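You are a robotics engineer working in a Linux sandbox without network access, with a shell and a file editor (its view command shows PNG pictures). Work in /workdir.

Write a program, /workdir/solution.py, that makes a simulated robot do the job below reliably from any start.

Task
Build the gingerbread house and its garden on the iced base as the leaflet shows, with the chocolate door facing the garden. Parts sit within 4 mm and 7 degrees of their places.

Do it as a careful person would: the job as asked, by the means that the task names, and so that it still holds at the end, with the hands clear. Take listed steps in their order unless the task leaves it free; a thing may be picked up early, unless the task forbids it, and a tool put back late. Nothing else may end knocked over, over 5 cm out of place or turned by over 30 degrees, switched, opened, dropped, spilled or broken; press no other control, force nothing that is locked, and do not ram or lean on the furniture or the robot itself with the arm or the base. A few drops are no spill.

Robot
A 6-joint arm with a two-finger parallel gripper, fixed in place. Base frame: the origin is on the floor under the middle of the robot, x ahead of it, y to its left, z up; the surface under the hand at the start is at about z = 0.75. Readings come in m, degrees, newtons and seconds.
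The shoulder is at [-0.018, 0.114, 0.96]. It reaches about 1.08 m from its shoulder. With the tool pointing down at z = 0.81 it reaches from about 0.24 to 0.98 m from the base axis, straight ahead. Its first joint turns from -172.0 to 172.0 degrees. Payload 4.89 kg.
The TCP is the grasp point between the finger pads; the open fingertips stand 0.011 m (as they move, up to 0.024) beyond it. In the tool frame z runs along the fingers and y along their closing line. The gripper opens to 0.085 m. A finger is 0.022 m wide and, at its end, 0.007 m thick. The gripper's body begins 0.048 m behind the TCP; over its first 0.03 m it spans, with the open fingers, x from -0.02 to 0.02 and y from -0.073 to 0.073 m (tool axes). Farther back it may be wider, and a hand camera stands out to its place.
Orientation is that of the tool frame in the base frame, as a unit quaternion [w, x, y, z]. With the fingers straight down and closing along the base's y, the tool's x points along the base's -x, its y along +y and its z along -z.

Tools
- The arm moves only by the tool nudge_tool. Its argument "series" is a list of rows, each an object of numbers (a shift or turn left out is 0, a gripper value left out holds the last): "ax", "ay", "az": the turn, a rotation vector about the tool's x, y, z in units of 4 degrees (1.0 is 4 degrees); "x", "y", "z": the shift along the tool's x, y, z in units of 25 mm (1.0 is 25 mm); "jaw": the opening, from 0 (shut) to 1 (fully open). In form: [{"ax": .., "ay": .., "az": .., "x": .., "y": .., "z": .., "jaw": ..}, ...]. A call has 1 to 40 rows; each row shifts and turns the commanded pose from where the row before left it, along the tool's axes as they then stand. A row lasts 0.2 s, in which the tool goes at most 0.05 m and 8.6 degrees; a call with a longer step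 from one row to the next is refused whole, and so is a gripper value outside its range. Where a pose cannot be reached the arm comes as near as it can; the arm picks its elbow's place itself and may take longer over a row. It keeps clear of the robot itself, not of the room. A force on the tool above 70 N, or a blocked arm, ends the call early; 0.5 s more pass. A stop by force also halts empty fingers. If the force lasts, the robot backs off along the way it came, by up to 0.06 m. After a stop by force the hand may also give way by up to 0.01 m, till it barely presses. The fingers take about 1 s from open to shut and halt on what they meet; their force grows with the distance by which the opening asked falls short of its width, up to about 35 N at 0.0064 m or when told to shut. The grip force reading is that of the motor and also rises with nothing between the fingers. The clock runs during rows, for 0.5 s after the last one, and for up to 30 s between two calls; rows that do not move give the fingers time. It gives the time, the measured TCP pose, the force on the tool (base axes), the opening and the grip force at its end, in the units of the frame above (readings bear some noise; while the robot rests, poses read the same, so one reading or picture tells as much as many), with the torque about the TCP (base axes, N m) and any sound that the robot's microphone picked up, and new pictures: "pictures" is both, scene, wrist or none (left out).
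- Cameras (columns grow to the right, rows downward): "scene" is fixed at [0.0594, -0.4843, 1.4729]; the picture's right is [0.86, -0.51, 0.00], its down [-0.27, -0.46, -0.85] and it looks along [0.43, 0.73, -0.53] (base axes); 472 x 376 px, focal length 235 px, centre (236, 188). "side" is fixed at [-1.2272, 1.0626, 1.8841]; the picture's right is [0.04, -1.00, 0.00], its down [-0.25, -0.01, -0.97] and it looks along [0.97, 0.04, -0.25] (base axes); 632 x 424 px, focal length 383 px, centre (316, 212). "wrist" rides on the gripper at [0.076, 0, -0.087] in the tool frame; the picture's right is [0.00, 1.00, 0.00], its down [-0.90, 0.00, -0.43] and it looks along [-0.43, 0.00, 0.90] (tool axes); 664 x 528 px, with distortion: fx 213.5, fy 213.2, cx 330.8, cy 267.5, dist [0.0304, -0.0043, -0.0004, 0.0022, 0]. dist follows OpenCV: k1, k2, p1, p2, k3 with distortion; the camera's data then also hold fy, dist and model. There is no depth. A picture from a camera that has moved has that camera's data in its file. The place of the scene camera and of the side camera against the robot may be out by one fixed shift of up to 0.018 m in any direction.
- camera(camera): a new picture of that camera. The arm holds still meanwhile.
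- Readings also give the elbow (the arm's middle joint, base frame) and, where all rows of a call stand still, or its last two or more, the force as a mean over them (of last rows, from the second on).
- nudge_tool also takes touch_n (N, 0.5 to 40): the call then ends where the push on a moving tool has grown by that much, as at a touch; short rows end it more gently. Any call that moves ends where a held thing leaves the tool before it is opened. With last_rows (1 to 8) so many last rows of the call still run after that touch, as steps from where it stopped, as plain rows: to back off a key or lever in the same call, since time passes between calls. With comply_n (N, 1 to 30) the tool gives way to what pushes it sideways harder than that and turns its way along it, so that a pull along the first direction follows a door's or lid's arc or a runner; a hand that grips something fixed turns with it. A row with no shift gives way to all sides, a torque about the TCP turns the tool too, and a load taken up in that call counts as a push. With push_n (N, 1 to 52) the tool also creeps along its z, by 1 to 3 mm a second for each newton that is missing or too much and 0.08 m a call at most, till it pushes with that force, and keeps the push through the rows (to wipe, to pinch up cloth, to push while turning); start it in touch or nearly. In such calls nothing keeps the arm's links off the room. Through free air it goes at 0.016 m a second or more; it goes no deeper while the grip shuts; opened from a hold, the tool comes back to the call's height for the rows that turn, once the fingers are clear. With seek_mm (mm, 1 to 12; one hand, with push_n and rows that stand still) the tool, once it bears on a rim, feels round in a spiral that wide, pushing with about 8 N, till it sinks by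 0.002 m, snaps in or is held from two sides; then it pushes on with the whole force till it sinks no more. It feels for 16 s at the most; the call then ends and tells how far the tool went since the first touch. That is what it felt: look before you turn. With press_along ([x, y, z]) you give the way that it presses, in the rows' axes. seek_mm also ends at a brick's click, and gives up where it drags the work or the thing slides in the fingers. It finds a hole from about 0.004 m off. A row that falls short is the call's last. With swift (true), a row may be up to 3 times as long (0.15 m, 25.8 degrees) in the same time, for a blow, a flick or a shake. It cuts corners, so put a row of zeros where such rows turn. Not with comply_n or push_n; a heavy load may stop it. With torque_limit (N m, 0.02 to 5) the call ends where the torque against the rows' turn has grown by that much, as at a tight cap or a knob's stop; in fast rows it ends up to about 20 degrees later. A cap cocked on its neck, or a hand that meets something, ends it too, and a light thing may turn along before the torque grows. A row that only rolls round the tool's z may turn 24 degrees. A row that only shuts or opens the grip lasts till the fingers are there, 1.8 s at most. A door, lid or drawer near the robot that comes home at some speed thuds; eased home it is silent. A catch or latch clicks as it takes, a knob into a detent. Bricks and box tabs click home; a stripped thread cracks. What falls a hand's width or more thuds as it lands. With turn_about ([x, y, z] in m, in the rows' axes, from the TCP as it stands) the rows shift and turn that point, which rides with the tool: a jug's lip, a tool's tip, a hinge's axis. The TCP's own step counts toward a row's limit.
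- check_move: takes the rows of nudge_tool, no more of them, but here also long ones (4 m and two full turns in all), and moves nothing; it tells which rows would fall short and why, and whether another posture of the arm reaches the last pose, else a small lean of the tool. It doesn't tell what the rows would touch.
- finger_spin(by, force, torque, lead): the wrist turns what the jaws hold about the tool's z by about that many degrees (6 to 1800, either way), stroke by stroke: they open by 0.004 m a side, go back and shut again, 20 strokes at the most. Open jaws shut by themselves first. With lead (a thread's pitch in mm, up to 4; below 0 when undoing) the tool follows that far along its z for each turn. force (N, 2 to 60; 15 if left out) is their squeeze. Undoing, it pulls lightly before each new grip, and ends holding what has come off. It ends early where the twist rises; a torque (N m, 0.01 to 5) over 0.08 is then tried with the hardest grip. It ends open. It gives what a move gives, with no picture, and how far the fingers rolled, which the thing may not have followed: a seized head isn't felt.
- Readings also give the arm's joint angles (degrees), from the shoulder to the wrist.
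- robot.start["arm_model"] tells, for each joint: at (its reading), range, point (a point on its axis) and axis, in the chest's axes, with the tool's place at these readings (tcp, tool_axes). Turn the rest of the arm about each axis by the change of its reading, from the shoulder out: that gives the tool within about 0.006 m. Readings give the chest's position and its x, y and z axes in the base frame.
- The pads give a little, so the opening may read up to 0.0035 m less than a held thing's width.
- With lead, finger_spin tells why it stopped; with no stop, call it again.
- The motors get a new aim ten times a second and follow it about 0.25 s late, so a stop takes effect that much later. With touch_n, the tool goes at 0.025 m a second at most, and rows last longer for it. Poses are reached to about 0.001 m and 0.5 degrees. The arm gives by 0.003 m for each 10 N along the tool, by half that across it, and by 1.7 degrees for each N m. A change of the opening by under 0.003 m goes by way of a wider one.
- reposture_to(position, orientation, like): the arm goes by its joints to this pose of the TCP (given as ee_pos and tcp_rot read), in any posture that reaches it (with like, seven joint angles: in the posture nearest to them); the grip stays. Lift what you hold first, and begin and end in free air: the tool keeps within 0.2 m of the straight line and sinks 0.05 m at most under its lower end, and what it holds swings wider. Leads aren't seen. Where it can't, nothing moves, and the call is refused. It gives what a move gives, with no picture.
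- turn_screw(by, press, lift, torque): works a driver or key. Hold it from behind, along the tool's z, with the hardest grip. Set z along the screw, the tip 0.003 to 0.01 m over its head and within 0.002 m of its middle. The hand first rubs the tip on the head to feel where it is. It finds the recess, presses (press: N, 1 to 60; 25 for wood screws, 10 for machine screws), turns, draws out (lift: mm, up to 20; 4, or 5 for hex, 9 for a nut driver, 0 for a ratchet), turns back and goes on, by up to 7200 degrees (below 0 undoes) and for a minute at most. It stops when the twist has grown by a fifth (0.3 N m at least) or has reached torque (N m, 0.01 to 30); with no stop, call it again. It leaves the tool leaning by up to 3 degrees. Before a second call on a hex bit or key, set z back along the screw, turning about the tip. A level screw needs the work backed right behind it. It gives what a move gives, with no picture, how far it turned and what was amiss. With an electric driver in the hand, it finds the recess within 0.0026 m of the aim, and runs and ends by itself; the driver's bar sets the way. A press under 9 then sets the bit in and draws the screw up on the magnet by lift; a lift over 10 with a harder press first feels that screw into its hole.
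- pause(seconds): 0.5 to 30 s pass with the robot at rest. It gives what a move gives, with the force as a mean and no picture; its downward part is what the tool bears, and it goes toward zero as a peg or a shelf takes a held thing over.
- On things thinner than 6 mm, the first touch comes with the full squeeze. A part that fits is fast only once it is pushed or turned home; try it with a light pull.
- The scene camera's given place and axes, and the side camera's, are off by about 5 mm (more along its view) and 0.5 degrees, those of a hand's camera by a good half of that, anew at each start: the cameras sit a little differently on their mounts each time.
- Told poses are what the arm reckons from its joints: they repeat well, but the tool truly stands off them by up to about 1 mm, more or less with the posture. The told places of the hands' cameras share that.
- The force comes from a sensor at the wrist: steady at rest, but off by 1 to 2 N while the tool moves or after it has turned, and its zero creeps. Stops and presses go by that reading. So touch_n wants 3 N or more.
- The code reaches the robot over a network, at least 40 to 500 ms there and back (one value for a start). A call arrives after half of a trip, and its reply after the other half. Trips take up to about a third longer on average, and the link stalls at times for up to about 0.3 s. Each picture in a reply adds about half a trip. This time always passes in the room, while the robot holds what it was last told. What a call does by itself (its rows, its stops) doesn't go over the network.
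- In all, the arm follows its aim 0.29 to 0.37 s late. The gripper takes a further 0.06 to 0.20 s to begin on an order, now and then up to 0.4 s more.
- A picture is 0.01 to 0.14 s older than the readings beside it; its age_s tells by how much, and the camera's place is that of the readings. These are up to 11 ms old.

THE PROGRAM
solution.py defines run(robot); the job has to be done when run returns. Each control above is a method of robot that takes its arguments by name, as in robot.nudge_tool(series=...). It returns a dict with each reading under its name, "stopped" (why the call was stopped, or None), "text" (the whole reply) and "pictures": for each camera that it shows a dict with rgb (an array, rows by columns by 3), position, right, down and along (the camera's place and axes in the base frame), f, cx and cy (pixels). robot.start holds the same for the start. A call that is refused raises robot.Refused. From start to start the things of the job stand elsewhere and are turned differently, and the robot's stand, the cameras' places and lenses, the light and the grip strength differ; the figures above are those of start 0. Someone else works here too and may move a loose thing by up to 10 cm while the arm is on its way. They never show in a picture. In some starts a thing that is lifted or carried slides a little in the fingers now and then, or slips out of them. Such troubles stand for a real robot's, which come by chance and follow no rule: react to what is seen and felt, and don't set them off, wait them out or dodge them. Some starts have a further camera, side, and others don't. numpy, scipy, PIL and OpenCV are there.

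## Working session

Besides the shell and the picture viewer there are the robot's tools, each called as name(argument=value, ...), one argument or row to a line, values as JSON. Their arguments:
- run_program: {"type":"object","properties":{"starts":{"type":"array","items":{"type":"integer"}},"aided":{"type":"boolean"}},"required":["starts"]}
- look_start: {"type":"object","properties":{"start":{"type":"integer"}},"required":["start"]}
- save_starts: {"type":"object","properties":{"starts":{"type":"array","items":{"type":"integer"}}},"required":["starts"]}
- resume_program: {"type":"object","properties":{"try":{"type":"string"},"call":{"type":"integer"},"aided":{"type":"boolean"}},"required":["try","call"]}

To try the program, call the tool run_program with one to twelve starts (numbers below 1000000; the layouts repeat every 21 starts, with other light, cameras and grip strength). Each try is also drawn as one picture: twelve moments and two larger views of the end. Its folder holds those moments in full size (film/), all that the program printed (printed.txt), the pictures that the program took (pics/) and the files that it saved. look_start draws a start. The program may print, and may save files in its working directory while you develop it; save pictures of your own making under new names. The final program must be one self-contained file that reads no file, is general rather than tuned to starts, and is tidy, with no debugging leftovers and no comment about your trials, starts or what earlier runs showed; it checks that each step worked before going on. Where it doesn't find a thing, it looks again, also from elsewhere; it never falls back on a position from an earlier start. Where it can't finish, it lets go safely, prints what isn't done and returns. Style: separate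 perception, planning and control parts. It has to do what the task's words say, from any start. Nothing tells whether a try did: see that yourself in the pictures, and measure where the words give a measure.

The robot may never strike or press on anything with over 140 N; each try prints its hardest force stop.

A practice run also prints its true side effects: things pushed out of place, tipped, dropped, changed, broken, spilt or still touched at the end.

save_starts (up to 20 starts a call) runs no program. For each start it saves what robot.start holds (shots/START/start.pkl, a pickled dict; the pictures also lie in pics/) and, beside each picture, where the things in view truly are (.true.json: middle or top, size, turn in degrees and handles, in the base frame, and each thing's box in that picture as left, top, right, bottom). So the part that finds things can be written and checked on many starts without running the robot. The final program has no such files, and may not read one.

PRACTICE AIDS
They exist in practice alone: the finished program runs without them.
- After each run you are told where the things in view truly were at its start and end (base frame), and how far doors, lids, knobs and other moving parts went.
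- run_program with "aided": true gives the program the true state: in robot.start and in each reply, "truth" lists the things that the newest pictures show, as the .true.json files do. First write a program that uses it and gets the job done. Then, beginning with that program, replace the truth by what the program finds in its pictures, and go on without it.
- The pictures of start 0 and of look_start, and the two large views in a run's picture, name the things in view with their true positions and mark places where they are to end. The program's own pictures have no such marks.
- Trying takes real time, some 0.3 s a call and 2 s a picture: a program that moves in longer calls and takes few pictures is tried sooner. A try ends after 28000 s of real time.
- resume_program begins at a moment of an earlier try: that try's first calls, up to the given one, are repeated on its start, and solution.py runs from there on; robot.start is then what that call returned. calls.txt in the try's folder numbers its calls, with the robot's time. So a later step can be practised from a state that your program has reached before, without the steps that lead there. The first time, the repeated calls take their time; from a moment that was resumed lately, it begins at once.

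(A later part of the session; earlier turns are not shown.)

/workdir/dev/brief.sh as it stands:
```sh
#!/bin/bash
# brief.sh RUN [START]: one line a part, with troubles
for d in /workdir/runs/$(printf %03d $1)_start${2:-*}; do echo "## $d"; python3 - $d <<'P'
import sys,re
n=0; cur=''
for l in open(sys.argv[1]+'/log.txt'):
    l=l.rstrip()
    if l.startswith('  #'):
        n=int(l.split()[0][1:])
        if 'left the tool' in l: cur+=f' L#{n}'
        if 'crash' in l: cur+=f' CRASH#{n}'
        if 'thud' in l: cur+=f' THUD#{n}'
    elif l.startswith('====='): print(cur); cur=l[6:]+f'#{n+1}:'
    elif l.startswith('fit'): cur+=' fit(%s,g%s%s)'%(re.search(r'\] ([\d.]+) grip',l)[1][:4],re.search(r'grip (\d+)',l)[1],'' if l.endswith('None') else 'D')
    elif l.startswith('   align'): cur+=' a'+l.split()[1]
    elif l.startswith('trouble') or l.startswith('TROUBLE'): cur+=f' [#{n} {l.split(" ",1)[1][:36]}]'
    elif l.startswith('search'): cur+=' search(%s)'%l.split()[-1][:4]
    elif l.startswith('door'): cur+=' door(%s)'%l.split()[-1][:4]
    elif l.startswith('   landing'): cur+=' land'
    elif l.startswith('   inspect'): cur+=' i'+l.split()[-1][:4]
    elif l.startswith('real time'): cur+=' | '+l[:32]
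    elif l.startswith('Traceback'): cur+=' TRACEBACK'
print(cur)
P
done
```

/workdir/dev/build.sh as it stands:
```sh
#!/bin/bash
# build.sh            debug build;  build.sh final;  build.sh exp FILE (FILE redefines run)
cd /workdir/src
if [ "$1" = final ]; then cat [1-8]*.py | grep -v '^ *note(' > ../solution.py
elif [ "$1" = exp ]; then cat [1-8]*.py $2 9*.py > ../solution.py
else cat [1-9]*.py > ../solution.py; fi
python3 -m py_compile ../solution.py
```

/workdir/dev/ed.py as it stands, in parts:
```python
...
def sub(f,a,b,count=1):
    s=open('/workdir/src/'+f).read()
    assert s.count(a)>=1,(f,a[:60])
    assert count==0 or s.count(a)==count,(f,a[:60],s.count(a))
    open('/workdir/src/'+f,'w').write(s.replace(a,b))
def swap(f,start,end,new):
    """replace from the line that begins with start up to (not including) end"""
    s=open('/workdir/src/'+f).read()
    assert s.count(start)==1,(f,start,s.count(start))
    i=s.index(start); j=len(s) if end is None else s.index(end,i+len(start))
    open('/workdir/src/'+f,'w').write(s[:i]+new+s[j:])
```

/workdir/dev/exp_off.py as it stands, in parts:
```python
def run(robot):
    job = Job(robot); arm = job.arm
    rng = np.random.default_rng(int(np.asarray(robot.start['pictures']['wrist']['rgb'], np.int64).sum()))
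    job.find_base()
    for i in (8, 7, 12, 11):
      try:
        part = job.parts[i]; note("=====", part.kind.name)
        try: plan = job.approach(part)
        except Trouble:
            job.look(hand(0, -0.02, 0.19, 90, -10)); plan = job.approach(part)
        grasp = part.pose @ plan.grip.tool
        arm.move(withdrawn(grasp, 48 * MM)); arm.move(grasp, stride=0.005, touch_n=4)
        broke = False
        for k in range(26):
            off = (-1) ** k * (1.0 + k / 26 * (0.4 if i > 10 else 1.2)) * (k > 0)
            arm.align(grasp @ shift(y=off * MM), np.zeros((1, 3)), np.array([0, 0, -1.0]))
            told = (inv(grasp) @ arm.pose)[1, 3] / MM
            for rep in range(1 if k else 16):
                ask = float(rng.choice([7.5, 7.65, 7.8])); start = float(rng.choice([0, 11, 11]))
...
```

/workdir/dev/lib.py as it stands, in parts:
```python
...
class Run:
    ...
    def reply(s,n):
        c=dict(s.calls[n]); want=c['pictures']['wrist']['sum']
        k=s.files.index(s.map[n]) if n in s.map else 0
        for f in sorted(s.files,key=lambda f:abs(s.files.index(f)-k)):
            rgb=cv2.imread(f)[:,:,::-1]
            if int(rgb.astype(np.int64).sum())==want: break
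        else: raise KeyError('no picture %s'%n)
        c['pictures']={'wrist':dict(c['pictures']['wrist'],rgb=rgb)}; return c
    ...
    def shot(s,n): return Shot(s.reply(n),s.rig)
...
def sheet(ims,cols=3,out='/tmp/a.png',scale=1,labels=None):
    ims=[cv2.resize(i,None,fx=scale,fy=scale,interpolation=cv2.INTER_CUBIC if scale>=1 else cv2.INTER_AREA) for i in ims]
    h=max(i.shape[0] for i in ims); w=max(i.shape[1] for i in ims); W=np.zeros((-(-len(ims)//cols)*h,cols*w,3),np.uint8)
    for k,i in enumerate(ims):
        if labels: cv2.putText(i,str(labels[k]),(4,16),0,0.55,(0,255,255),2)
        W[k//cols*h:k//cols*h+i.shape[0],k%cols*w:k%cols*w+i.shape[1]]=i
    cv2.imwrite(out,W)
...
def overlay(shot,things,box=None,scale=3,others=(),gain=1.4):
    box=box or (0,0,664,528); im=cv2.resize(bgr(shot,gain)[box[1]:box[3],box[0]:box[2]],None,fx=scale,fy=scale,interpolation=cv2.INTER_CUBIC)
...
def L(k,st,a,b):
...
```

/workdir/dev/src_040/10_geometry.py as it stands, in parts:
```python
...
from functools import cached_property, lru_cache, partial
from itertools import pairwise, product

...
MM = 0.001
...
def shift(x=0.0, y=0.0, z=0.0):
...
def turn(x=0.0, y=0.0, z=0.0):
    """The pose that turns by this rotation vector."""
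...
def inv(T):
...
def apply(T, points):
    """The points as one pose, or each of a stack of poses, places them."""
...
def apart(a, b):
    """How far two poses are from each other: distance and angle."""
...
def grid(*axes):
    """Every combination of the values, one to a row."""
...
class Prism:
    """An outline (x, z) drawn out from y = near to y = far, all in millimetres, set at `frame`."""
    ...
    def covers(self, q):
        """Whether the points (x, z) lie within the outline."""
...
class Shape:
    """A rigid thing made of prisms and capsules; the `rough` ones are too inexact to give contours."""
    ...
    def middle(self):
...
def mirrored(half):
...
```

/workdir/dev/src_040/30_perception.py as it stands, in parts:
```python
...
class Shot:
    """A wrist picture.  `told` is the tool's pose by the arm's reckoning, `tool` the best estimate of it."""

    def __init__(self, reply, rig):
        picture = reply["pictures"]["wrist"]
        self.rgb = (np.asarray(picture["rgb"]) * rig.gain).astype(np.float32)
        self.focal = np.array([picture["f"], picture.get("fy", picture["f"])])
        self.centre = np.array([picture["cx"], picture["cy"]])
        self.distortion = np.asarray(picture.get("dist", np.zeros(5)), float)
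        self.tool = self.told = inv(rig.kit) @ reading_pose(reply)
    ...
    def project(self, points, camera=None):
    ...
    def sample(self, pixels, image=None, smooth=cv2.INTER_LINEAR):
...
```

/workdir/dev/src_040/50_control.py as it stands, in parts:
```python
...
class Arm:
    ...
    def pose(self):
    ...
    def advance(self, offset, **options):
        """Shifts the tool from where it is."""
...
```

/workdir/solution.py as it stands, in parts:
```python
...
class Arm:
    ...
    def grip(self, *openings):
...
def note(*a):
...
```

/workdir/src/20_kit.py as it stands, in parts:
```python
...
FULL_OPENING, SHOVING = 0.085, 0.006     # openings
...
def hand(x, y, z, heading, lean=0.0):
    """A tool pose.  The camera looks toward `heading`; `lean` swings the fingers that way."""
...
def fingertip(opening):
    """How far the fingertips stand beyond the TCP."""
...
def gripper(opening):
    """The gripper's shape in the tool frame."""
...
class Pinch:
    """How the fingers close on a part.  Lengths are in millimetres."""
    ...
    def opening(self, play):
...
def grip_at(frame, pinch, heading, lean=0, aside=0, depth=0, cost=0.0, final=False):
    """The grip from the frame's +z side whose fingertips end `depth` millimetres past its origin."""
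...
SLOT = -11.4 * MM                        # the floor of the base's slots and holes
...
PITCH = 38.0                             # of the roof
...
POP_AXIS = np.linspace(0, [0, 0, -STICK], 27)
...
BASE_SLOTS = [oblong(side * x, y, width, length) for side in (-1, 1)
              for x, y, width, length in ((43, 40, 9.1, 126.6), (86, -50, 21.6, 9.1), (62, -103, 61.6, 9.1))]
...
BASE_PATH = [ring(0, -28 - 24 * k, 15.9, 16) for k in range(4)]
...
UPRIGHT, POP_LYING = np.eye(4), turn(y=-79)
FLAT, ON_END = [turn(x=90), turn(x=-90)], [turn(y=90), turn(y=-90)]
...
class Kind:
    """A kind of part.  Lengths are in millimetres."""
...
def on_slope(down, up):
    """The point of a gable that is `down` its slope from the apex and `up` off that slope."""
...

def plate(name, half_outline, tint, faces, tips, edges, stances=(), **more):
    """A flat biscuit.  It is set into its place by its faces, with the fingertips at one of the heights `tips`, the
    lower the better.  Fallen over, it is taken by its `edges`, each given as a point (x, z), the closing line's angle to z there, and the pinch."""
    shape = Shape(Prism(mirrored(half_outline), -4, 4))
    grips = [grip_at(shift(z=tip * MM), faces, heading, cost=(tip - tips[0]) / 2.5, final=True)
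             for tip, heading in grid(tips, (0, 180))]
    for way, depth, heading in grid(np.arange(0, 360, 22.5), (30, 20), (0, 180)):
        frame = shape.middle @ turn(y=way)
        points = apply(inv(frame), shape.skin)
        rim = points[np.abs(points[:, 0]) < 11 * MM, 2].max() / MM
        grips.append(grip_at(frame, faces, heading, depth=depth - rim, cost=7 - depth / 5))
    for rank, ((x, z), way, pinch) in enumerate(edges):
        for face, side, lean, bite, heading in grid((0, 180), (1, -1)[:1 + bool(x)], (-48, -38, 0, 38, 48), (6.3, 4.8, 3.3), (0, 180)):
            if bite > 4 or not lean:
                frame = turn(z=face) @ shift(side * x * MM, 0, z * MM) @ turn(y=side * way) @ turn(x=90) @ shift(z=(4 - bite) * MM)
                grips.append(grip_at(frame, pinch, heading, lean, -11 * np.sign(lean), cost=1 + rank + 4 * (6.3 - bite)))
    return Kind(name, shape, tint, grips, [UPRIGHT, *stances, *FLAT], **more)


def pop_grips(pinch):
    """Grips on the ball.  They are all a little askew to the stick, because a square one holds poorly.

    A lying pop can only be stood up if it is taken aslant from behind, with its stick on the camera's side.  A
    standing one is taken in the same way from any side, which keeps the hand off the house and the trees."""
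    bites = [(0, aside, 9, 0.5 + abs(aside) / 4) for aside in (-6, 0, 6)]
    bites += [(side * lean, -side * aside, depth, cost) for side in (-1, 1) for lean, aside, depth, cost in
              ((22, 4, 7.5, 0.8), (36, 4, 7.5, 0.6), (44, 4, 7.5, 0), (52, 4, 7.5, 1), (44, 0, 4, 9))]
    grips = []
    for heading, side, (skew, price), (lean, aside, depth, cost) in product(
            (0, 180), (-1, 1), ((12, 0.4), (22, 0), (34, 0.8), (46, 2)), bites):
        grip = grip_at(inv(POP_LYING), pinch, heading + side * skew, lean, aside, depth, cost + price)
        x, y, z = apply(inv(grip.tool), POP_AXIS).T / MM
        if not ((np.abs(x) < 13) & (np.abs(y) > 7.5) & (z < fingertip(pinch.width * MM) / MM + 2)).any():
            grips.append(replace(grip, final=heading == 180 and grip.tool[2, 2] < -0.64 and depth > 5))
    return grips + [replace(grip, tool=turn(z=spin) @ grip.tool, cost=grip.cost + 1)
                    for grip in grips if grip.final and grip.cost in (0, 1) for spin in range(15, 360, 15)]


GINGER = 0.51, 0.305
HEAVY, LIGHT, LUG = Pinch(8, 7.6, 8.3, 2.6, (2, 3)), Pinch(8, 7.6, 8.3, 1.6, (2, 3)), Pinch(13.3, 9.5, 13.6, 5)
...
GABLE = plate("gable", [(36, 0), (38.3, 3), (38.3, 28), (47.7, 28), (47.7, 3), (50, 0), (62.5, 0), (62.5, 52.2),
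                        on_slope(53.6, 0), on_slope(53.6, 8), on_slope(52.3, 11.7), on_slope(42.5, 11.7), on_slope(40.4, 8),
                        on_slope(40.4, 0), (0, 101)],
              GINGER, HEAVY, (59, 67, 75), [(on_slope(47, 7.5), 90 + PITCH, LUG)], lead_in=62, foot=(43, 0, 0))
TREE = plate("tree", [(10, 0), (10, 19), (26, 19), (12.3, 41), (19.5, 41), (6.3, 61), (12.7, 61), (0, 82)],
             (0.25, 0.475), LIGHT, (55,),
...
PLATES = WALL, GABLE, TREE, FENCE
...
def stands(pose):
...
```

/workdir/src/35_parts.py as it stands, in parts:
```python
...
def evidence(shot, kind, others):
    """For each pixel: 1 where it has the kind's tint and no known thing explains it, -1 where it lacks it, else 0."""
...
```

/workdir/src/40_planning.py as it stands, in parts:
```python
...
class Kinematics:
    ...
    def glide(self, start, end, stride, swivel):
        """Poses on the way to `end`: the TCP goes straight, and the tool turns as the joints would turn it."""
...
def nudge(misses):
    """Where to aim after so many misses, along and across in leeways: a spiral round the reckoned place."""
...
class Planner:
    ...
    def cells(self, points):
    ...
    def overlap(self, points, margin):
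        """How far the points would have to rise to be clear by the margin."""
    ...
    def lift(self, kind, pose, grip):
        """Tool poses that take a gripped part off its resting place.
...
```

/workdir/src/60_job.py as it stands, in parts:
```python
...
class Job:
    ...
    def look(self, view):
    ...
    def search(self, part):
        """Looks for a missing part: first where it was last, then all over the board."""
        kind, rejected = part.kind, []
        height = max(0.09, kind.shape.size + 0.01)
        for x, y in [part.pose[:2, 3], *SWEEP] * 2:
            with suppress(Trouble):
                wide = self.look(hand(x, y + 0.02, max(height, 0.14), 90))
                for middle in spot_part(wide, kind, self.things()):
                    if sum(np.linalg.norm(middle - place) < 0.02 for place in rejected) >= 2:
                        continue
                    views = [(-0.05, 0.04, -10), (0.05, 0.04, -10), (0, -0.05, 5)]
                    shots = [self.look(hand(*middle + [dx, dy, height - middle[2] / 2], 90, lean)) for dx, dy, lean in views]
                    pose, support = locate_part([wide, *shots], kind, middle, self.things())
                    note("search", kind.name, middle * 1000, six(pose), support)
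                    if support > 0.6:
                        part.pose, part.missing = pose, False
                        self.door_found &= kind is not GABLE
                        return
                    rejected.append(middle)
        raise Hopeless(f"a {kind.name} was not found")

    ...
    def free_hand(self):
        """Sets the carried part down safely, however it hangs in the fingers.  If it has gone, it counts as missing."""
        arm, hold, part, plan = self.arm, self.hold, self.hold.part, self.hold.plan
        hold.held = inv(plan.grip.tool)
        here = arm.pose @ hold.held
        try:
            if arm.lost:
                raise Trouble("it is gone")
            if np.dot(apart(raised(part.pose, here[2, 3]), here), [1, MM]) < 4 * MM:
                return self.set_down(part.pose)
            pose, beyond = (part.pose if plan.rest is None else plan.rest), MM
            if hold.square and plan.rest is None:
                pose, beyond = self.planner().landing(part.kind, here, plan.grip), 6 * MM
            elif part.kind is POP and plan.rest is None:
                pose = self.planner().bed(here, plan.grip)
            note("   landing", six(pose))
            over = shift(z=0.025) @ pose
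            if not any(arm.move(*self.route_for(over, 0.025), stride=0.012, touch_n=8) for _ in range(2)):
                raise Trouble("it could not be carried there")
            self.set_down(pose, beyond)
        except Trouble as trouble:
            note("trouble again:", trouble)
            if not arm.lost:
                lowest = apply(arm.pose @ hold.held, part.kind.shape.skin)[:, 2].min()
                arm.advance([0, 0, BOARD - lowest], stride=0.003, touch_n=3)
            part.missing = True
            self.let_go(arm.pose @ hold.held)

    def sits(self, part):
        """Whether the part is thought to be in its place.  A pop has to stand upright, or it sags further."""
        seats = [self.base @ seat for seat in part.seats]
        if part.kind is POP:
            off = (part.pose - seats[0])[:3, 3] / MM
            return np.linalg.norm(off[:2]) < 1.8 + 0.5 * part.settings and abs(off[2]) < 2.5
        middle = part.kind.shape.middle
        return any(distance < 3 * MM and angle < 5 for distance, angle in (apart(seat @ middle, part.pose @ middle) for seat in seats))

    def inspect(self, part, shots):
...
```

```bash
cd /workdir/dev; ./build.sh; ./brief.sh 42 | grep -v "^wall\|^ search" | cut -c1-900; grep -h DROPPED /workdir/runs/042_start*/log.txt
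```

```text
## /workdir/runs/042_start100
gable#113: door(1.07) fit(0.98,g1) a0 [#144 the fingers did not get hold of it] fit(0.94,g3) a0 [#174 dropped] [#174 again: it is gone] search(0.87) | real time 518.893 cpu 43.984 3.1
## /workdir/runs/042_start102
gable#120: door(1.00) fit(0.98,g1) a3 [#137 dropped] [#137 again: it is gone] search(0.91) fit(0.92,g100D) [#150 the fingers did not get hold of it] fit(0.93,g100D) [#156 the fingers did not get hold of it] fit(0.91,g102D) [#162 the fingers did not get hold of it] [#167 it is not where it was] search(0.93) fit(0.93,g79D) [#183 the fingers did not get hold of it] fit(0.88,g78D) [#190 the fingers did not get hold of it] fit(0.96,g79D) [#197 the fingers did not get hold of it] fit(0.94,g81D) [#204 the fingers did not get hold of it] fit(0.79,g78D) [#211 the fingers did not get hold of it] fit(0.86,g80D) [#218 the fingers did not get hold of it] [#223 it is not where it was] search(0.93) fit(0.97,g144D) [#233 the fingers did not get hold of it] fit(0.96,g123D) [#240 the fingers did not get hold of it] fit(0.90,g122D) [#247 the fingers did not get hold of it] fit(0.93,g144D) [#253 the fingers
## /workdir/runs/042_start228
gable#87: door(1.00) fit(0.96,g1) a0 [#118 dropped] [#118 again: it is gone] search(0.87) fit(0.90,g115D) [#133 it has slipped in the fingers] land door(0.56) fit(0.37,g1) [#144 it is not where it was] search(0.92) [#153 it is not where it was] search(0.89) fit(0.91,g92D) door(0.00) door(0.02) door(0.68) fit(0.98,g0) a5 a11 i0.85
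gable#221: fit(0.96,g0) a2 a7 i0.94 | real time 922.922 cpu 95.952 3.1
## /workdir/runs/042_start229
gable#124: door(0.97) fit(0.99,g1) a0 [#148 dropped] [#148 again: it is gone] search(0.94) door(-0.0) door(-0.0) door(0.81) fit(0.90,g3) a2 a0 i0.99
gable#197: fit(0.95,g0) a0 a1 i0.95 | real time 743.433 cpu 49.593 3.1
DROPPED at 40 of 44 [-19.75 -21.81  69.60  -0.10   0.04  -6.82]
DROPPED at 19 of 44 [-157.56   -7.94    5.90    0.15    0.12  -51.24]
DROPPED at 22 of 44 [-137.77  -18.22    5.40    0.19    0.02  -44.83]
DROPPED at 33 of 44 [-65.41 -38.48  30.20   0.13   0.14 -21.31]
```

```bash
cd /workdir/dev && cat > /tmp/t.py <<'EOF'
from lib import *
L(42,102,143,163); L(42,102,178,191); L(42,102,228,241)
r=Run(42,102)
ims=[]
for n in [p for p in r.pics if 140<p<260][2:14]:
    sh=r.shot(n); ps=r.calls[n+1]['parts'][2]
    ims.append(overlay(sh,[(GABLE.shape,ps)] if ps is not None else [],(170,110,490,430),1))
sheet(ims,cols=4,labels=[p for p in r.pics if 140<p<260][2:14])
EOF
python3 - < /tmp/t.py | cut -c1-190
```

```text
 #143 n6 [-170.2 56.5 135.1] h90 l10 F[-0.5, -0.3, -1.0] w0.04 g0.1 
 #144 n7 [-69.6 55.6 136.0] h90 l10 F[-0.2, -0.3, -1.5] w0.04 g0.0 
 #145 n7 [-120.3 -33.1 135.1] h90 l5 F[0.2, 0.1, -0.1] w0.04 g0.0 
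search gable [-120.11 16.43 1.00] [-153.81 -4.73 0.58 -81.50 34.29 -42.90] 0.919
 #146 n8 [-123.8 76.9 80.5] h78 l6 F[-0.3, 0.2, -0.5] w0.0249 g0.1 
fit gable [-153.87 -5.00 0.45 -81.38 34.34 -42.72] [ 0.16 0.12 -0.22 0.06 -0.06 0.20] 0.927 grip 100
 #147 n3 [-122.8 78.0 73.8] h78 l6 F[0.1, 0.6, -0.1] w0.0249 g0.0 
 #148 n12 [-124.2 77.1 31.2] h78 l6 F[-0.1, 0.2, 1.6] w0.0249 g0.0 T4 STOP 11: the force on the tool changed by as much  
 #149 n1 [-124.3 77.0 31.5] h78 l6 F[-0.4, -0.3, 0.8] w0.0249 g0.1 
 #150 n7 [-123.8 77.2 80.6] h78 l6 F[-0.1, 0.6, -0.4] w0.0249 g0.1 
trouble: the fingers did not get hold of it
 #151 n9 [ 0.5 -20.2 189.7] h90 l10 F[0.3, -0.4, -1.1] w0.04 g0.1 
 #152 n9 [-123.9 76.8 81.3] h79 l6 F[0.9, 0.0, 0.2] w0.0249 g0.0 
fit gable [-153.80 -4.78 0.57 -81.39 34.53 -42.57] [-0.12 -0.11 0.21 -0.10 0.02 0.19] 0.939 grip 100
 #153 n3 [-123.1 77.7 73.4] h78 l6 F[0.3, -0.6, 0.0] w0.0249 g0.1 
 #154 n12 [-123.8 78.0 31.4] h78 l6 F[-0.7, 0.7, 1.3] w0.0249 g0.0 T4 STOP 11: the force on the tool changed by as much  
 #155 n1 [-123.8 78.0 31.6] h78 l6 F[-0.7, 0.9, 2.2] w0.0249 g0.0 
 #156 n7 [-124.0 77.5 80.5] h78 l6 F[-0.4, 0.3, -0.4] w0.0249 g0.0 
trouble: the fingers did not get hold of it
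 #157 n9 [ 0.0 -20.0 189.9] h90 l10 F[-0.8, 0.7, -0.8] w0.04 g0.0 
 #158 n9 [-123.5 77.3 82.4] h78 l6 F[-0.6, 0.5, 0.3] w0.0249 g0.0 
fit gable [-153.59 -4.86 0.63 -81.40 34.68 -42.50] [ 0.20 -0.04 0.10 -0.07 0.05 0.11] 0.916 grip 102
 #159 n3 [-123.5 77.6 75.2] h78 l6 F[0.0, 0.0, -0.2] w0.0249 g0.2 
 #160 n12 [-123.2 77.1 31.9] h78 l5 F[-0.8, 0.6, 0.5] w0.0252 g0.6 T4 STOP 11: the force on the tool changed by as much  
 #161 n1 [-123.1 77.0 32.1] h78 l6 F[-0.8, -0.2, 0.2] w0.0249 g0.0 
 #162 n7 [-123.3 77.0 81.4] h78 l6 F[-0.3, -0.1, -0.7] w0.0252 g0.1 
trouble: the fingers did not get hold of it
 #163 n9 [ -0.3 -19.9 190.0] h90 l10 F[-0.3, -0.4, -0.6] w0.04 g0.1 
 #178 n2 [-75.6 6.3 33.4] h3 l5 F[0.7, 1.2, 2.5] w0.0104 g0.8 
 #179 n2 [-75.7 6.3 33.6] h3 l6 F[-0.5, -0.6, 2.2] w0.0101 g0.1 
 #180 n2 [-75.4 7.0 33.5] h3 l6 F[-1.0, 0.5, 3.2] w0.0101 g0.4 
 #181 n2 [-75.4 6.7 33.6] h3 l6 F[0.5, 0.2, 1.2] w0.0095 g1.2 
 #182 n1 [-75.4 6.4 33.2] h3 l6 F[-0.7, -0.7, 1.5] w0.0252 g0.0 
 #183 n7 [-74.7 5.5 84.8] h3 l6 F[0.1, 0.1, 0.3] w0.0255 g0.1 
trouble: the fingers did not get hold of it
 #184 n18 [ -0.3 -19.8 190.4] h90 l10 F[0.7, -0.9, -5.8] w0.0403 g0.1 
 #185 n19 [-74.6 6.1 85.6] h-176 l6 F[0.3, -0.3, -10.4] w0.0255 g0.1 
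fit gable [-158.85 -14.75 -0.15 -81.42 33.13 -42.00] [-0.35 0.39 -0.19 0.66 -0.08 -0.12] 0.886 grip 
 #186 n3 [-76.3 5.4 79.2] h-176 l6 F[0.7, -1.2, -10.9] w0.0255 g0.0 
 #187 n12 [-74.9 6.1 33.2] h-176 l6 F[0.7, 0.4, 0.9] w0.0255 g0.2 T4 STOP 12: the force on the tool changed by as much a 
 #188 n1 [-74.9 6.1 33.7] h-177 l6 F[0.5, 0.9, 1.3] w0.0092 g0.1 
 #189 n1 [-74.9 5.8 33.2] h-176 l6 F[-0.9, -0.8, 1.6] w0.0252 g0.0 
 #190 n7 [-76.2 5.7 85.7] h-177 l6 F[0.3, 1.1, -1.0] w0.0252 g0.1 
trouble: the fingers did not get hold of it
 #191 n19 [ 0.2 -20.0 189.9] h90 l10 F[-0.1, 0.8, 4.6] w0.0403 g0.2 
 #228 n7 [-130.0 -50.9 134.9] h90 l5 F[0.0, 0.3, -1.0] w0.0403 g0.0 
search gable [-130.18 -1.11 1.00] [-164.83 -23.68 -0.56 38.64 94.69 98.48] 0.938
 #229 n8 [-141.8 59.6 78.8] h79 l6 F[-0.5, 1.3, -1.0] w0.0252 g0.1 
fit gable [-164.87 -23.65 -0.53 38.81 94.64 98.57] [ 0.05 0.04 -0.01 -0.01 -0.05 0.15] 0.972 grip 14
 #230 n3 [-140.8 59.5 72.0] h79 l6 F[-0.1, 0.2, -1.7] w0.0252 g0.1 
 #231 n12 [-136.7 59.5 30.5] h79 l6 F[-1.3, 0.6, 2.5] w0.0252 g0.6 T4 STOP 11: the force on the tool changed by as much  
 #232 n1 [-136.6 59.5 30.5] h79 l6 F[-0.9, 0.5, 1.5] w0.0252 g0.5 
 #233 n7 [-141.6 59.5 78.3] h79 l6 F[-0.5, 0.4, 0.3] w0.0252 g0.1 
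trouble: the fingers did not get hold of it
 #234 n9 [ -0.0 -19.9 189.9] h90 l10 F[-1.5, 0.0, -0.2] w0.0403 g0.1 
 #235 n18 [-80.9 -3.7 85.6] h3 l6 F[-0.2, -0.3, 6.0] w0.0252 g0.0 
fit gable [-165.13 -23.63 -0.39 38.95 94.71 98.55] [ 0.17 0.16 -0.17 0.10 -0.02 0.08] 0.96 grip 123 
 #236 n3 [-81.6 -3.0 77.8] h3 l6 F[-0.7, 0.8, 6.4] w0.0252 g0.1 
 #237 n12 [-81.8 -3.5 32.9] h3 l6 F[0.1, -0.7, 2.3] w0.0252 g0.4 T4 STOP 12: the force on the tool changed by as much as 
 #238 n1 [-81.9 -3.5 33.3] h3 l6 F[-0.4, -0.6, 1.5] w0.0087 g0.1 
 #239 n1 [-81.9 -3.6 32.8] h3 l6 F[-0.3, -0.7, 2.1] w0.0255 g0.0 
 #240 n7 [-82.1 -3.6 84.7] h3 l6 F[-0.4, 0.0, 0.1] w0.0255 g0.1 
trouble: the fingers did not get hold of it
 #241 n18 [ 0.5 -19.9 190.1] h90 l10 F[-0.4, -0.9, -5.8] w0.0395 g0.1 
```

View /tmp/a.png

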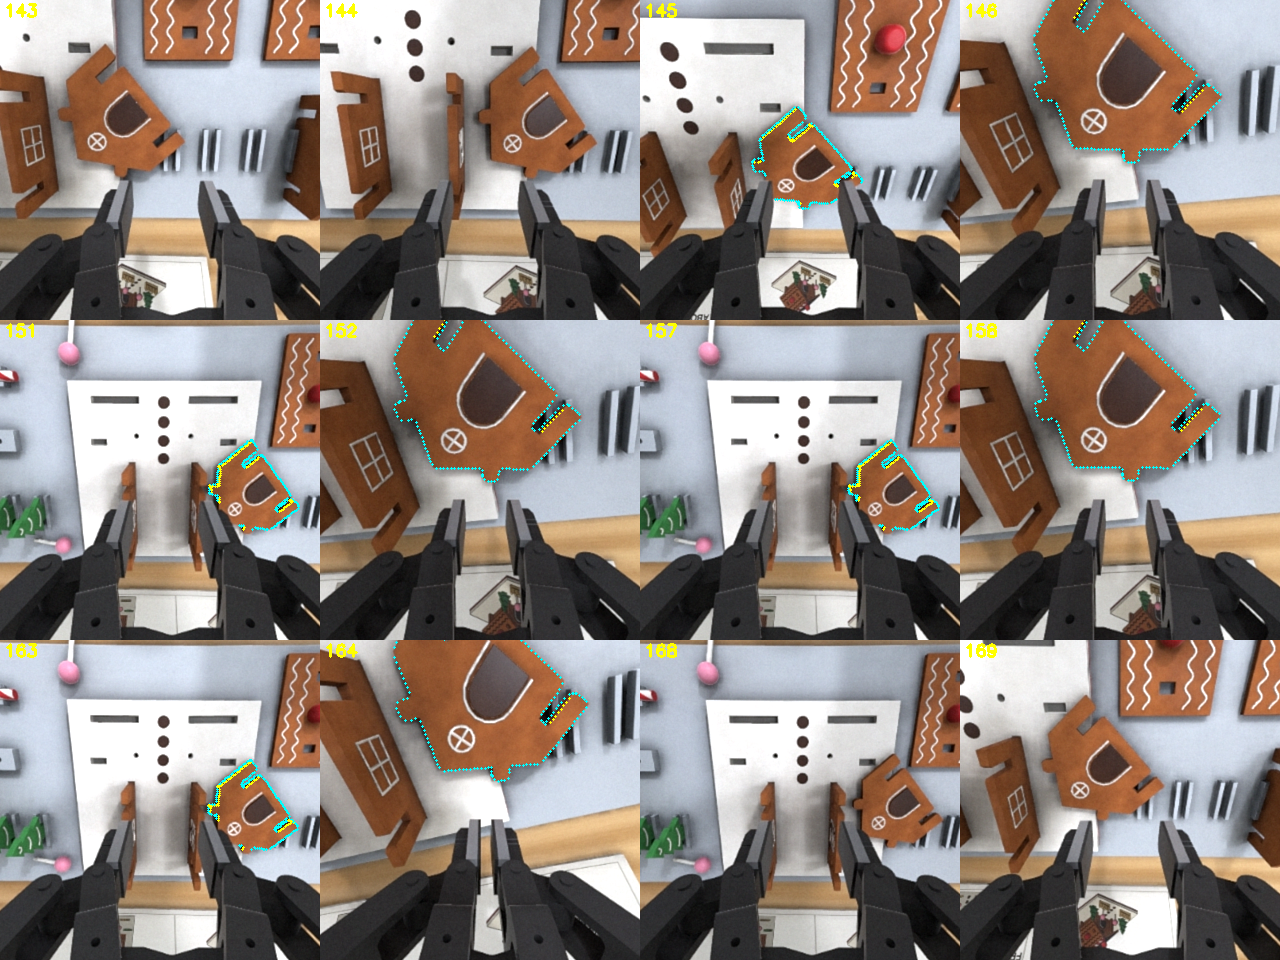

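```bash
cd /workdir/dev && python3 - <<'EOF'
from ed import *
swap('20_kit.py','def plate(name,','def pop_grips(','''def clear_of(shape, grip):
    """Whether the open fingers come to a grip on a plate without landing on it."""
    points = apply(grip.tool, gripper(grip.pinch.opening(5)).skin)
    return not shape.solids[0].covers(points[np.abs(points[:, 1]) < 4 * MM, ::2]).any()


def plate(name, half_outline, tint, faces, tips, edges, stances=(), **more):
    """A flat biscuit.  It is set into its place by its faces, with the fingertips at one of the heights `tips`, the
    lower the better.  Fallen over, it is taken by its `edges`, each given as a point (x, z), the closing line's angle
    to z there, and the pinch."""
    shape = Shape(Prism(mirrored(half_outline), -4, 4))
    grips = [grip_at(shift(z=tip * MM), faces, heading, cost=(tip - tips[0]) / 2.5, final=True)
             for tip, heading in grid(tips, (0, 180))]
    for way, depth, heading in grid(np.arange(0, 360, 22.5), (30, 20), (0, 180)):
        frame = shape.middle @ turn(y=way)
        points = apply(inv(frame), shape.skin)
        rim = points[np.abs(points[:, 0]) < 11 * MM, 2].max() / MM
        grips.append(grip_at(frame, faces, heading, depth=depth - rim, cost=7 - depth / 5))
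    bites = [(lean, bite) for lean, bite in grid((-48, -38, 0, 38, 48), (6.3, 4.8, 3.3)) if bite > 4 or not lean]
    for rank, ((x, z), way, pinch) in enumerate(edges):
        for face, side, (lean, bite), heading in product((0, 180), (1, -1)[:1 + bool(x)], bites, (0, 180)):
            frame = turn(z=face) @ shift(side * x * MM, 0, z * MM) @ turn(y=side * way) @ turn(x=90)
            tries = (grip_at(frame, pinch, heading, lean, aside, 0, 1 + rank + 4 * (6.3 - bite))
                     for aside in -11 * np.sign(lean) + np.array([0, 2, -2, 5, -5]))
            tries = (replace(grip, tool=shift(*frame[:3, 2] * (4 - bite) * MM) @ grip.tool) for grip in tries)
            grips += islice((grip for grip in tries if clear_of(shape, grip)), 1)
    return Kind(name, shape, tint, grips, [UPRIGHT, *stances, *FLAT], **more)


''')
sub('20_kit.py','''            frame = turn(z=face) @ shift(side * x * MM, 0, z * MM) @ turn(y=side * way) @ turn(x=90)
            tries = (grip_at(frame, pinch, heading, lean, aside, 0, 1 + rank + 4 * (6.3 - bite))
                     for aside in -11 * np.sign(lean) + np.array([0, 2, -2, 5, -5]))
            tries = (replace(grip, tool=shift(*frame[:3, 2] * (4 - bite) * MM) @ grip.tool) for grip in tries)
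''','''            frame = turn(z=face) @ shift(side * x * MM, (bite - 4) * MM, z * MM) @ turn(y=side * way) @ turn(x=90)
            tries = (grip_at(frame, pinch, heading, lean, aside - 11 * np.sign(lean), cost=1 + rank + 4 * (6.3 - bite))
                     for aside in (0, 2, -2, 5, -5))
''')
sub('10_geometry.py','from itertools import pairwise, product','from itertools import islice, pairwise, product')
EOF
cat > /tmp/t.py <<'EOF'
import time; t=time.time()
from lib import *
print(time.time()-t)
old={}
for f in sorted(glob.glob('/workdir/dev/src_040/[12]*.py')): exec(open(f).read(),old)
for name in ('WALL','GABLE','TREE','FENCE'):
    a,b=old[name].grips,globals()[name].grips
    print(name,len(a),len(b))
    if len(a)==len(b):
        d=np.array([apart(x.tool,y.tool)[0]*1000 for x,y in zip(a,b)]); print(np.unique(d.round(1),return_counts=True))
EOF
python3 - < /tmp/t.py; cd ../src; awk 'length>120{print FILENAME":"FNR": "length}' [1-8]*.py; python3 -m pyflakes ../solution.py 2>&1 | head
```

```text
0.8570914268493652
WALL 294 294
(array([ 0.00]), array([ 294]))
GABLE 158 158
(array([ 0.00,  5.00]), array([ 134,   24]))
TREE 198 198
(array([ 0.00]), array([ 198]))
FENCE 288 288
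(array([ 0.00]), array([ 288]))
10_geometry.py:151: 129
10_geometry.py:153: 126
10_geometry.py:191: 127
20_kit.py:176: 132
20_kit.py:177: 122
20_kit.py:180: 124
30_perception.py:237: 122
35_parts.py:116: 122
35_parts.py:120: 121
35_parts.py:223: 124
35_parts.py:319: 123
35_parts.py:341: 123
40_planning.py:39: 126
40_planning.py:103: 122
40_planning.py:113: 122
40_planning.py:117: 125
40_planning.py:161: 133
40_planning.py:284: 122
40_planning.py:302: 122
40_planning.py:312: 122
40_planning.py:317: 123
50_control.py:104: 121
60_job.py:5: 123
60_job.py:137: 125
60_job.py:180: 191
60_job.py:242: 129
60_job.py:259: 123
60_job.py:323: 135
python3.13: No module named pyflakes
```

```bash
cd /workdir/src; awk 'length>120 && !/^ *note\(/{print FILENAME":"FNR":"$0}' [1-8]*.py; grep -n "note(" [1-8]*.py | grep -v ":[0-9]*: *note(" ; cat > /tmp/unused.py <<'EOF'
import ast,re,sys,collections
s=open(sys.argv[1]).read(); t=ast.parse(s)
names=collections.Counter(n.id for n in ast.walk(t) if isinstance(n,ast.Name) and isinstance(n.ctx,ast.Load))
attrs=collections.Counter(n.attr for n in ast.walk(t) if isinstance(n,ast.Attribute) and isinstance(n.ctx,ast.Load))
for n in ast.walk(t):
    if isinstance(n,(ast.Import,ast.ImportFrom)):
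        for a in n.names:
            if not names[(a.asname or a.name)]: print('import',a.name)
    if isinstance(n,(ast.FunctionDef,ast.ClassDef)) and not names[n.name] and not attrs[n.name] and not n.name.startswith('__'): print('def',n.name)
    if isinstance(n,ast.FunctionDef):
        loads={m.id for m in ast.walk(n) if isinstance(m,ast.Name) and isinstance(m.ctx,ast.Load)}
        for m in ast.walk(n):
            if isinstance(m,ast.Name) and isinstance(m.ctx,ast.Store) and m.id not in loads and m.id!='_': print('local',n.name,m.id)
            if isinstance(m,ast.ExceptHandler) and m.name and not any(isinstance(k,ast.Name) and k.id==m.name for k in ast.walk(m)): print('except',n.name,m.name)
        for a in n.args.args:
            if a.arg not in loads and a.arg!='self': print('arg',n.name,a.arg)
    if isinstance(n,ast.Attribute) and isinstance(n.ctx,ast.Store) and not attrs[n.attr]: print('attr',n.attr)
for n in t.body:
    if isinstance(n,ast.Assign):
        for m in ast.walk(n):
            if isinstance(m,ast.Name) and isinstance(m.ctx,ast.Store) and not names[m.id]: print('global',m.id)
EOF
cat [1-8]*.py | grep -v '^ *note(' > /tmp/final.py; python3 /tmp/unused.py /tmp/final.py; grep -n "\.told" [1-8]*.py
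```

```text
10_geometry.py:151:        pieces += [(self.lift(spread(a, a + (x, z)), spread(self.near, self.far)), np.multiply([z, 0, -x], self.far - self.near))
10_geometry.py:153:        return np.array([(point, self.frame[:3, :3] @ normal / len(points)) for points, normal in pieces for point in points])
10_geometry.py:191:        return np.linalg.norm(np.where((offset * way).sum(1, keepdims=True) < 0, across(offset), offset), axis=1) < self.radius
20_kit.py:176:WALL = plate("wall", [(61, 0), (62.5, 1.5), (62.5, 73), (49.8, 73), (47.7, 70.5), (47.7, 38), (38.3, 38), (38.3, 70.5), (36.6, 73)],
20_kit.py:177:             GINGER, HEAVY, (33, 40, 46, 50, 55), [((x, 36.5), 0, Pinch(73, 66.5, 73, 2.5)) for x in (24, 0, 56)], ON_END,
20_kit.py:180:                        on_slope(53.6, 0), on_slope(53.6, 8), on_slope(52.3, 11.7), on_slope(42.5, 11.7), on_slope(40.4, 8),
30_perception.py:237:        icing, beside = (shot.sample(shot.project(apply(base @ moves, points + side * toward_icing * reach * MM))).min(-1)
35_parts.py:116:        profile = np.array([shot.sample(shot.project(axis + side * across)) + 1 for side in (-4.5, -3, -1, 0, 1, 3, 4.5)])
35_parts.py:120:        ridge += (np.tanh(np.maximum(rise, 0) / 0.35) * np.clip(1.5 - 6 * tint, 0, 1) * seen) @ np.where(on_stick, 1, -1)
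35_parts.py:223:    blobs = cv2.morphologyEx((evidence(shot, kind, others) > 0).astype(np.uint8), cv2.MORPH_OPEN, np.ones((3, 3), np.uint8))
35_parts.py:319:        return (on * np.where(self.inner, inner, outer)).sum(1) / (np.where(self.inner, self.shading ** 2, 1).sum() + 1e-6)
40_planning.py:39:                return angles if (np.abs(angles - self.limits.mean(1)) < np.ptp(self.limits, 1) / 2 - reserve).all() else None
40_planning.py:103:        levels += [(outline, base, SLOT) for outline in BASE_SLOTS] + [(outline, base, 0.8 * MM) for outline in BASE_PATH]
40_planning.py:113:        self.reliefs = {margin: np.maximum(widen(self.floor, margin) + 0.8 * MM, widen(heights, margin) + margin * MM / 2)
40_planning.py:117:        return tuple(np.moveaxis(np.clip(np.round(points[..., :2] / MM).astype(int) - self.CORNER, 0, self.SIZE - 1), -1, 0))
40_planning.py:161:        line = inv(self.kit) @ np.array([self.kit @ start, *self.kinematics.glide(self.kit @ start, self.kit @ end, stride, swivel)])
40_planning.py:284:            return abs(pose[2, 2] - POP_LYING[2, 2]) < 1e-4 and np.ptp(self.floor[self.cells(apply(pose, POP_AXIS))]) < MM
40_planning.py:302:        if points[:, 2].max() - self.floor[self.cells(points)].min() > 0.045 or stands(part.pose) and part.kind in PLATES:
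40_planning.py:312:            crowding += next((risk for margin, risk in self.RISKS.items() if self.overlap(swept[0], margin) < 2 * MM), 20)
40_planning.py:317:                stroke = [frame @ hand(back + gone, 0, tip + fingertip(SHOVING), heading) for gone in (0, length + 3 * MM)]
50_control.py:104:            if self.opening < min(asked + 0.25, pinch.width - 0.6) * MM and self.reply["gripper_force"] < pinch.firm / 2:
60_job.py:5:SWEEP = [(0.2, -0.11), (0.17, 0.08), (0.02, -0.15), (-0.22, -0.11), (-0.22, 0.08), (0.32, -0.13), (0, 0.1), (-0.36, -0.05)]
60_job.py:137:                    shots = [self.look(hand(*middle + [dx, dy, height - middle[2] / 2], 90, lean)) for dx, dy, lean in views]
60_job.py:242:            above = shift(*part.bias) @ goal @ shift(*nudge(count and part.misses) * kind.leeway * MM, (kind.lead_in + 2.5) * MM)
60_job.py:259:            arm.advance(goal[:3, 2] * (low - high) * MM, stride=0.0015 if high - low < 20 else 0.003, touch_n=5, look=True)
60_job.py:323:        return any(distance < 3 * MM and angle < 5 for distance, angle in (apart(seat @ middle, part.pose @ middle) for seat in seats))
arg contours grazing
except free_hand trouble
except install trouble
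attr told
30_perception.py:37:        self.tool = self.told = inv(rig.kit) @ reading_pose(reply)
```

```bash
cd /workdir/dev && cp -r ../src src_pre_tidy && python3 - <<'EOF'
from ed import *
g='10_geometry.py'
sub(g,'''        pieces += [(self.lift(spread(a, a + (x, z)), spread(self.near, self.far)), np.multiply([z, 0, -x], self.far - self.near))
''','''        depths, thickness = spread(self.near, self.far), self.far - self.near
        pieces += [(self.lift(spread(a, a + (x, z)), depths), np.multiply([z, 0, -x], thickness))
''')
sub(g,'''        return np.array([(point, self.frame[:3, :3] @ normal / len(points)) for points, normal in pieces for point in points])
''','''        return np.array([(point, self.frame[:3, :3] @ normal / len(points))
                         for points, normal in pieces for point in points])
''')
sub(g,'''        return np.linalg.norm(np.where((offset * way).sum(1, keepdims=True) < 0, across(offset), offset), axis=1) < self.radius
''','''        behind = (offset * way).sum(1, keepdims=True) < 0
        return np.linalg.norm(np.where(behind, across(offset), offset), axis=1) < self.radius
''')
k='20_kit.py'
swap(k,'WALL = plate("wall"','TREE = plate("tree"','''WALL = plate("wall", [(61, 0), (62.5, 1.5), (62.5, 73), (49.8, 73), (47.7, 70.5), (47.7, 38), (38.3, 38), (38.3, 70.5),
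                      (36.6, 73)],
             GINGER, HEAVY, (33, 40, 46, 50, 55), [((x, 36.5), 0, Pinch(73, 66.5, 73, 2.5)) for x in (24, 0, 56)],
             ON_END, lead_in=12, foot=(61, 0, 0))
GABLE = plate("gable", [(36, 0), (38.3, 3), (38.3, 28), (47.7, 28), (47.7, 3), (50, 0), (62.5, 0), (62.5, 52.2),
                        on_slope(53.6, 0), on_slope(53.6, 8), on_slope(52.3, 11.7), on_slope(42.5, 11.7),
                        on_slope(40.4, 8), on_slope(40.4, 0), (0, 101)],
              GINGER, HEAVY, (59, 67, 75), [(on_slope(47, 7.5), 90 + PITCH, LUG)], lead_in=62, foot=(43, 0, 0))
''')
p='30_perception.py'
sub(p,'''        icing, beside = (shot.sample(shot.project(apply(base @ moves, points + side * toward_icing * reach * MM))).min(-1)
                         for side in (1, -1))
''','''        icing, beside = (shot.sample(shot.project(apply(base @ moves, points + aside * toward_icing))).min(-1)
                         for aside in (reach * MM, -reach * MM))
''')
sub(p,'self.tool = self.told = inv(rig.kit)','self.tool = inv(rig.kit)')
sub(p,'''"""A wrist picture.  `told` is the tool's pose by the arm's reckoning, `tool` the best estimate of it."""''','''"""A wrist picture, with the tool's pose in the kit frame."""''')
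q='35_parts.py'
sub(q,'''        profile = np.array([shot.sample(shot.project(axis + side * across)) + 1 for side in (-4.5, -3, -1, 0, 1, 3, 4.5)])
''','''        profile = np.array([shot.sample(shot.project(axis + side * across)) + 1
                            for side in (-4.5, -3, -1, 0, 1, 3, 4.5)])
''')
sub(q,'''        ridge += (np.tanh(np.maximum(rise, 0) / 0.35) * np.clip(1.5 - 6 * tint, 0, 1) * seen) @ np.where(on_stick, 1, -1)
''','''        white = np.clip(1.5 - 6 * tint, 0, 1)
        ridge += (np.tanh(np.maximum(rise, 0) / 0.35) * white * seen) @ np.where(on_stick, 1, -1)
''')
sub(q,'''    blobs = cv2.morphologyEx((evidence(shot, kind, others) > 0).astype(np.uint8), cv2.MORPH_OPEN, np.ones((3, 3), np.uint8))
''','''    blobs = (evidence(shot, kind, others) > 0).astype(np.uint8)
    blobs = cv2.morphologyEx(blobs, cv2.MORPH_OPEN, np.ones((3, 3), np.uint8))
''')
sub(q,'''        return (on * np.where(self.inner, inner, outer)).sum(1) / (np.where(self.inner, self.shading ** 2, 1).sum() + 1e-6)
''','''        utmost = np.where(self.inner, self.shading ** 2, 1).sum() + 1e-6
        return (on * np.where(self.inner, inner, outer)).sum(1) / utmost
''')
n='40_planning.py'
sub(n,'''                return angles if (np.abs(angles - self.limits.mean(1)) < np.ptp(self.limits, 1) / 2 - reserve).all() else None
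''','''                within = np.abs(angles - self.limits.mean(1)) < np.ptp(self.limits, 1) / 2 - reserve
                return angles if within.all() else None
''')
sub(n,'''        levels += [(outline, base, SLOT) for outline in BASE_SLOTS] + [(outline, base, 0.8 * MM) for outline in BASE_PATH]
''','''        levels += [(outline, base, SLOT) for outline in BASE_SLOTS]
        levels += [(outline, base, 0.8 * MM) for outline in BASE_PATH]
''')
sub(n,'''        self.reliefs = {margin: np.maximum(widen(self.floor, margin) + 0.8 * MM, widen(heights, margin) + margin * MM / 2)
                        for margin in self.RISKS}
''','''        self.reliefs = {margin: np.maximum(widen(self.floor, margin) + 0.8 * MM,
                                           widen(heights, margin) + margin * MM / 2) for margin in self.RISKS}
''')
sub(n,'''        return tuple(np.moveaxis(np.clip(np.round(points[..., :2] / MM).astype(int) - self.CORNER, 0, self.SIZE - 1), -1, 0))
''','''        cells = np.round(points[..., :2] / MM).astype(int) - self.CORNER
        return tuple(np.moveaxis(np.clip(cells, 0, self.SIZE - 1), -1, 0))
''')
sub(n,'''        line = inv(self.kit) @ np.array([self.kit @ start, *self.kinematics.glide(self.kit @ start, self.kit @ end, stride, swivel)])
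''','''        onward = self.kinematics.glide(self.kit @ start, self.kit @ end, stride, swivel)
        line = inv(self.kit) @ np.array([self.kit @ start, *onward])
''')
sub(n,'''            return abs(pose[2, 2] - POP_LYING[2, 2]) < 1e-4 and np.ptp(self.floor[self.cells(apply(pose, POP_AXIS))]) < MM
''','''            level = np.ptp(self.floor[self.cells(apply(pose, POP_AXIS))]) < MM
            return level and abs(pose[2, 2] - POP_LYING[2, 2]) < 1e-4
''')
sub(n,'''        if points[:, 2].max() - self.floor[self.cells(points)].min() > 0.045 or stands(part.pose) and part.kind in PLATES:
''','''        height = points[:, 2].max() - self.floor[self.cells(points)].min()
        if height > 0.045 or stands(part.pose) and part.kind in PLATES:
''')
sub(n,'''            crowding += next((risk for margin, risk in self.RISKS.items() if self.overlap(swept[0], margin) < 2 * MM), 20)
''','''            crowding += min((risk for margin, risk in self.RISKS.items() if self.overlap(swept[0], margin) < 2 * MM),
                            default=20)
''')
sub(n,'''                stroke = [frame @ hand(back + gone, 0, tip + fingertip(SHOVING), heading) for gone in (0, length + 3 * MM)]
''','''                stroke = [frame @ hand(back + gone, 0, tip + fingertip(SHOVING), heading)
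                          for gone in (0, length + 3 * MM)]
''')
c='50_control.py'
sub(c,'''            if self.opening < min(asked + 0.25, pinch.width - 0.6) * MM and self.reply["gripper_force"] < pinch.firm / 2:
''','''            slack = self.reply["gripper_force"] < pinch.firm / 2
            if slack and self.opening < min(asked + 0.25, pinch.width - 0.6) * MM:
''')
j='60_job.py'
sub(j,'''SWEEP = [(0.2, -0.11), (0.17, 0.08), (0.02, -0.15), (-0.22, -0.11), (-0.22, 0.08), (0.32, -0.13), (0, 0.1), (-0.36, -0.05)]
''','''SWEEP = [(0.2, -0.11), (0.17, 0.08), (0.02, -0.15), (-0.22, -0.11), (-0.22, 0.08), (0.32, -0.13), (0, 0.1),
         (-0.36, -0.05)]         # the places over the board from which to look for a part
''')
sub(j,'''                    views = [(-0.05, 0.04, -10), (0.05, 0.04, -10), (0, -0.05, 5)]
                    shots = [self.look(hand(*middle + [dx, dy, height - middle[2] / 2], 90, lean)) for dx, dy, lean in views]
''','''                    shots = [self.look(hand(*middle + [dx, dy, height - middle[2] / 2], 90, lean))
                             for dx, dy, lean in ((-0.05, 0.04, -10), (0.05, 0.04, -10), (0, -0.05, 5))]
''')
sub(j,'''            above = shift(*part.bias) @ goal @ shift(*nudge(count and part.misses) * kind.leeway * MM, (kind.lead_in + 2.5) * MM)
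''','''            aside = nudge(count and part.misses) * kind.leeway * MM
            above = shift(*part.bias) @ goal @ shift(*aside, (kind.lead_in + 2.5) * MM)
''')
sub(j,'''            arm.advance(goal[:3, 2] * (low - high) * MM, stride=0.0015 if high - low < 20 else 0.003, touch_n=5, look=True)
''','''            stride = 0.0015 if high - low < 20 else 0.003
            arm.advance(goal[:3, 2] * (low - high) * MM, stride=stride, touch_n=5, look=True)
''')
sub(j,'''        middle = part.kind.shape.middle
        return any(distance < 3 * MM and angle < 5 for distance, angle in (apart(seat @ middle, part.pose @ middle) for seat in seats))
''','''        gaps = [apart(seat @ part.kind.shape.middle, part.pose @ part.kind.shape.middle) for seat in seats]
        return any(distance < 3 * MM and angle < 5 for distance, angle in gaps)
''')
# the two handlers whose names serve only the notes
sub(j,'''        except Trouble as trouble:
            note("trouble again:", trouble)
''','''        except Trouble:
            note("trouble again:", _sys.exc_info()[1])
''')
sub(j,'''            except Trouble as trouble:
                note("trouble:", trouble)
''','''            except Trouble:
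                note("trouble:", _sys.exc_info()[1])
''')
EOF
cd ../src; awk 'length>120 && !/^ *note\(/{print FILENAME":"FNR":"$0}' [1-8]*.py; ../dev/build.sh final; python3 /tmp/unused.py ../solution.py; wc ../solution.py; grep -n -i "note(\|six(\|truth\|_sys\|open(\|pickle" ../solution.py; grep -n "#" ../solution.py | grep -v "=====\|-----" | cut -c1-150 | sed 's/^\([0-9]*\):.*#/\1 #/' | paste -sd' ' | cut -c1-3500
```

```text
arg contours grazing
  2021  13325 103750 ../solution.py
238 # frame of a prism with outline (x, y), drawn along z 239 # frame of a prism with outline (y, z), drawn along x 261 # openings 306 # of the part there 307 # the opening to ask for; less could crush the part 308 # the widest opening at which it is held well 309 # the least grip force, in newtons, with which it is 310 # the least and the most play from which to close on it anew 319 # in the part's frame 322 # whether the part can be set into its place with it 333 # of the iced top over the floor, roughly 334 # in the kit frame 335 # the floor of the base's slots and holes 336 # its x in the kit frame 337 # of the roof 338 # of a cake pop; the stick is counted from the ball's middle 363 # its shares of red and green under white light 365 # how it can rest on a level surface 366 # the way that it goes into its place 367 # a point that has to meet its place exactly, and so has its mirror image 368 # by how much the foot may miss and yet go in 369 # how it may be off where it stands: shifts and turns in its own axes 370 # how it may move in the fingers, in the tool's axes 463 # off the board it looks a little smaller 483 # it is round, so its z is free to point away from what it lies on 487 # its outline does not tell which side the knob is on 505 # then its pose only tells where to look first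 507 # of its place 508 # what they have taught about where to aim 509 # how often it was let go there 510 # the grips that did not hold it 665 # of top views 1007 # it has the colour of the table 1011 # it may lie on the roof, where only the knobs have its colour 1094 # whether the part shows on both sides 1216 # the elbow stays bent the same way 1265 # the cost of each margin, in millimetres 1266 # the cost of setting a part down on the way 1267 # the cost of pushing it into the open first 1268 # of the height maps, whose cells are millimetres 1528 # whether a held thing was reported to have left the fingers 1630 # the places over the board from which to look for a part 1639 # its pose in the tool frame 1640 # gives that pose anew from a shot, and how well the shot bears it out 1819 # a finger that meets a plate too soon can snap it 1867 # one end has caught on the slot's end
```

```bash
cd /workdir; ls runs/040_start225 | head; sed -n 20,24p runs/040_start225/calls.txt | cut -c1-300; ls runs/040_start225/pics | head -4; cp -r src dev/src_043; cp solution.py dev/final_043.py
```

```text
calls.pkl
calls.txt
film
film.png
log.txt
pics
printed.txt
solution.py
20 74.1 s nudge_tool
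21 76.2 s nudge_tool
22 78.3 s nudge_tool
23 80.8 s nudge_tool
24 82.7 s nudge_tool
000_scene.json
000_scene.png
000_wrist.json
000_wrist.png
```

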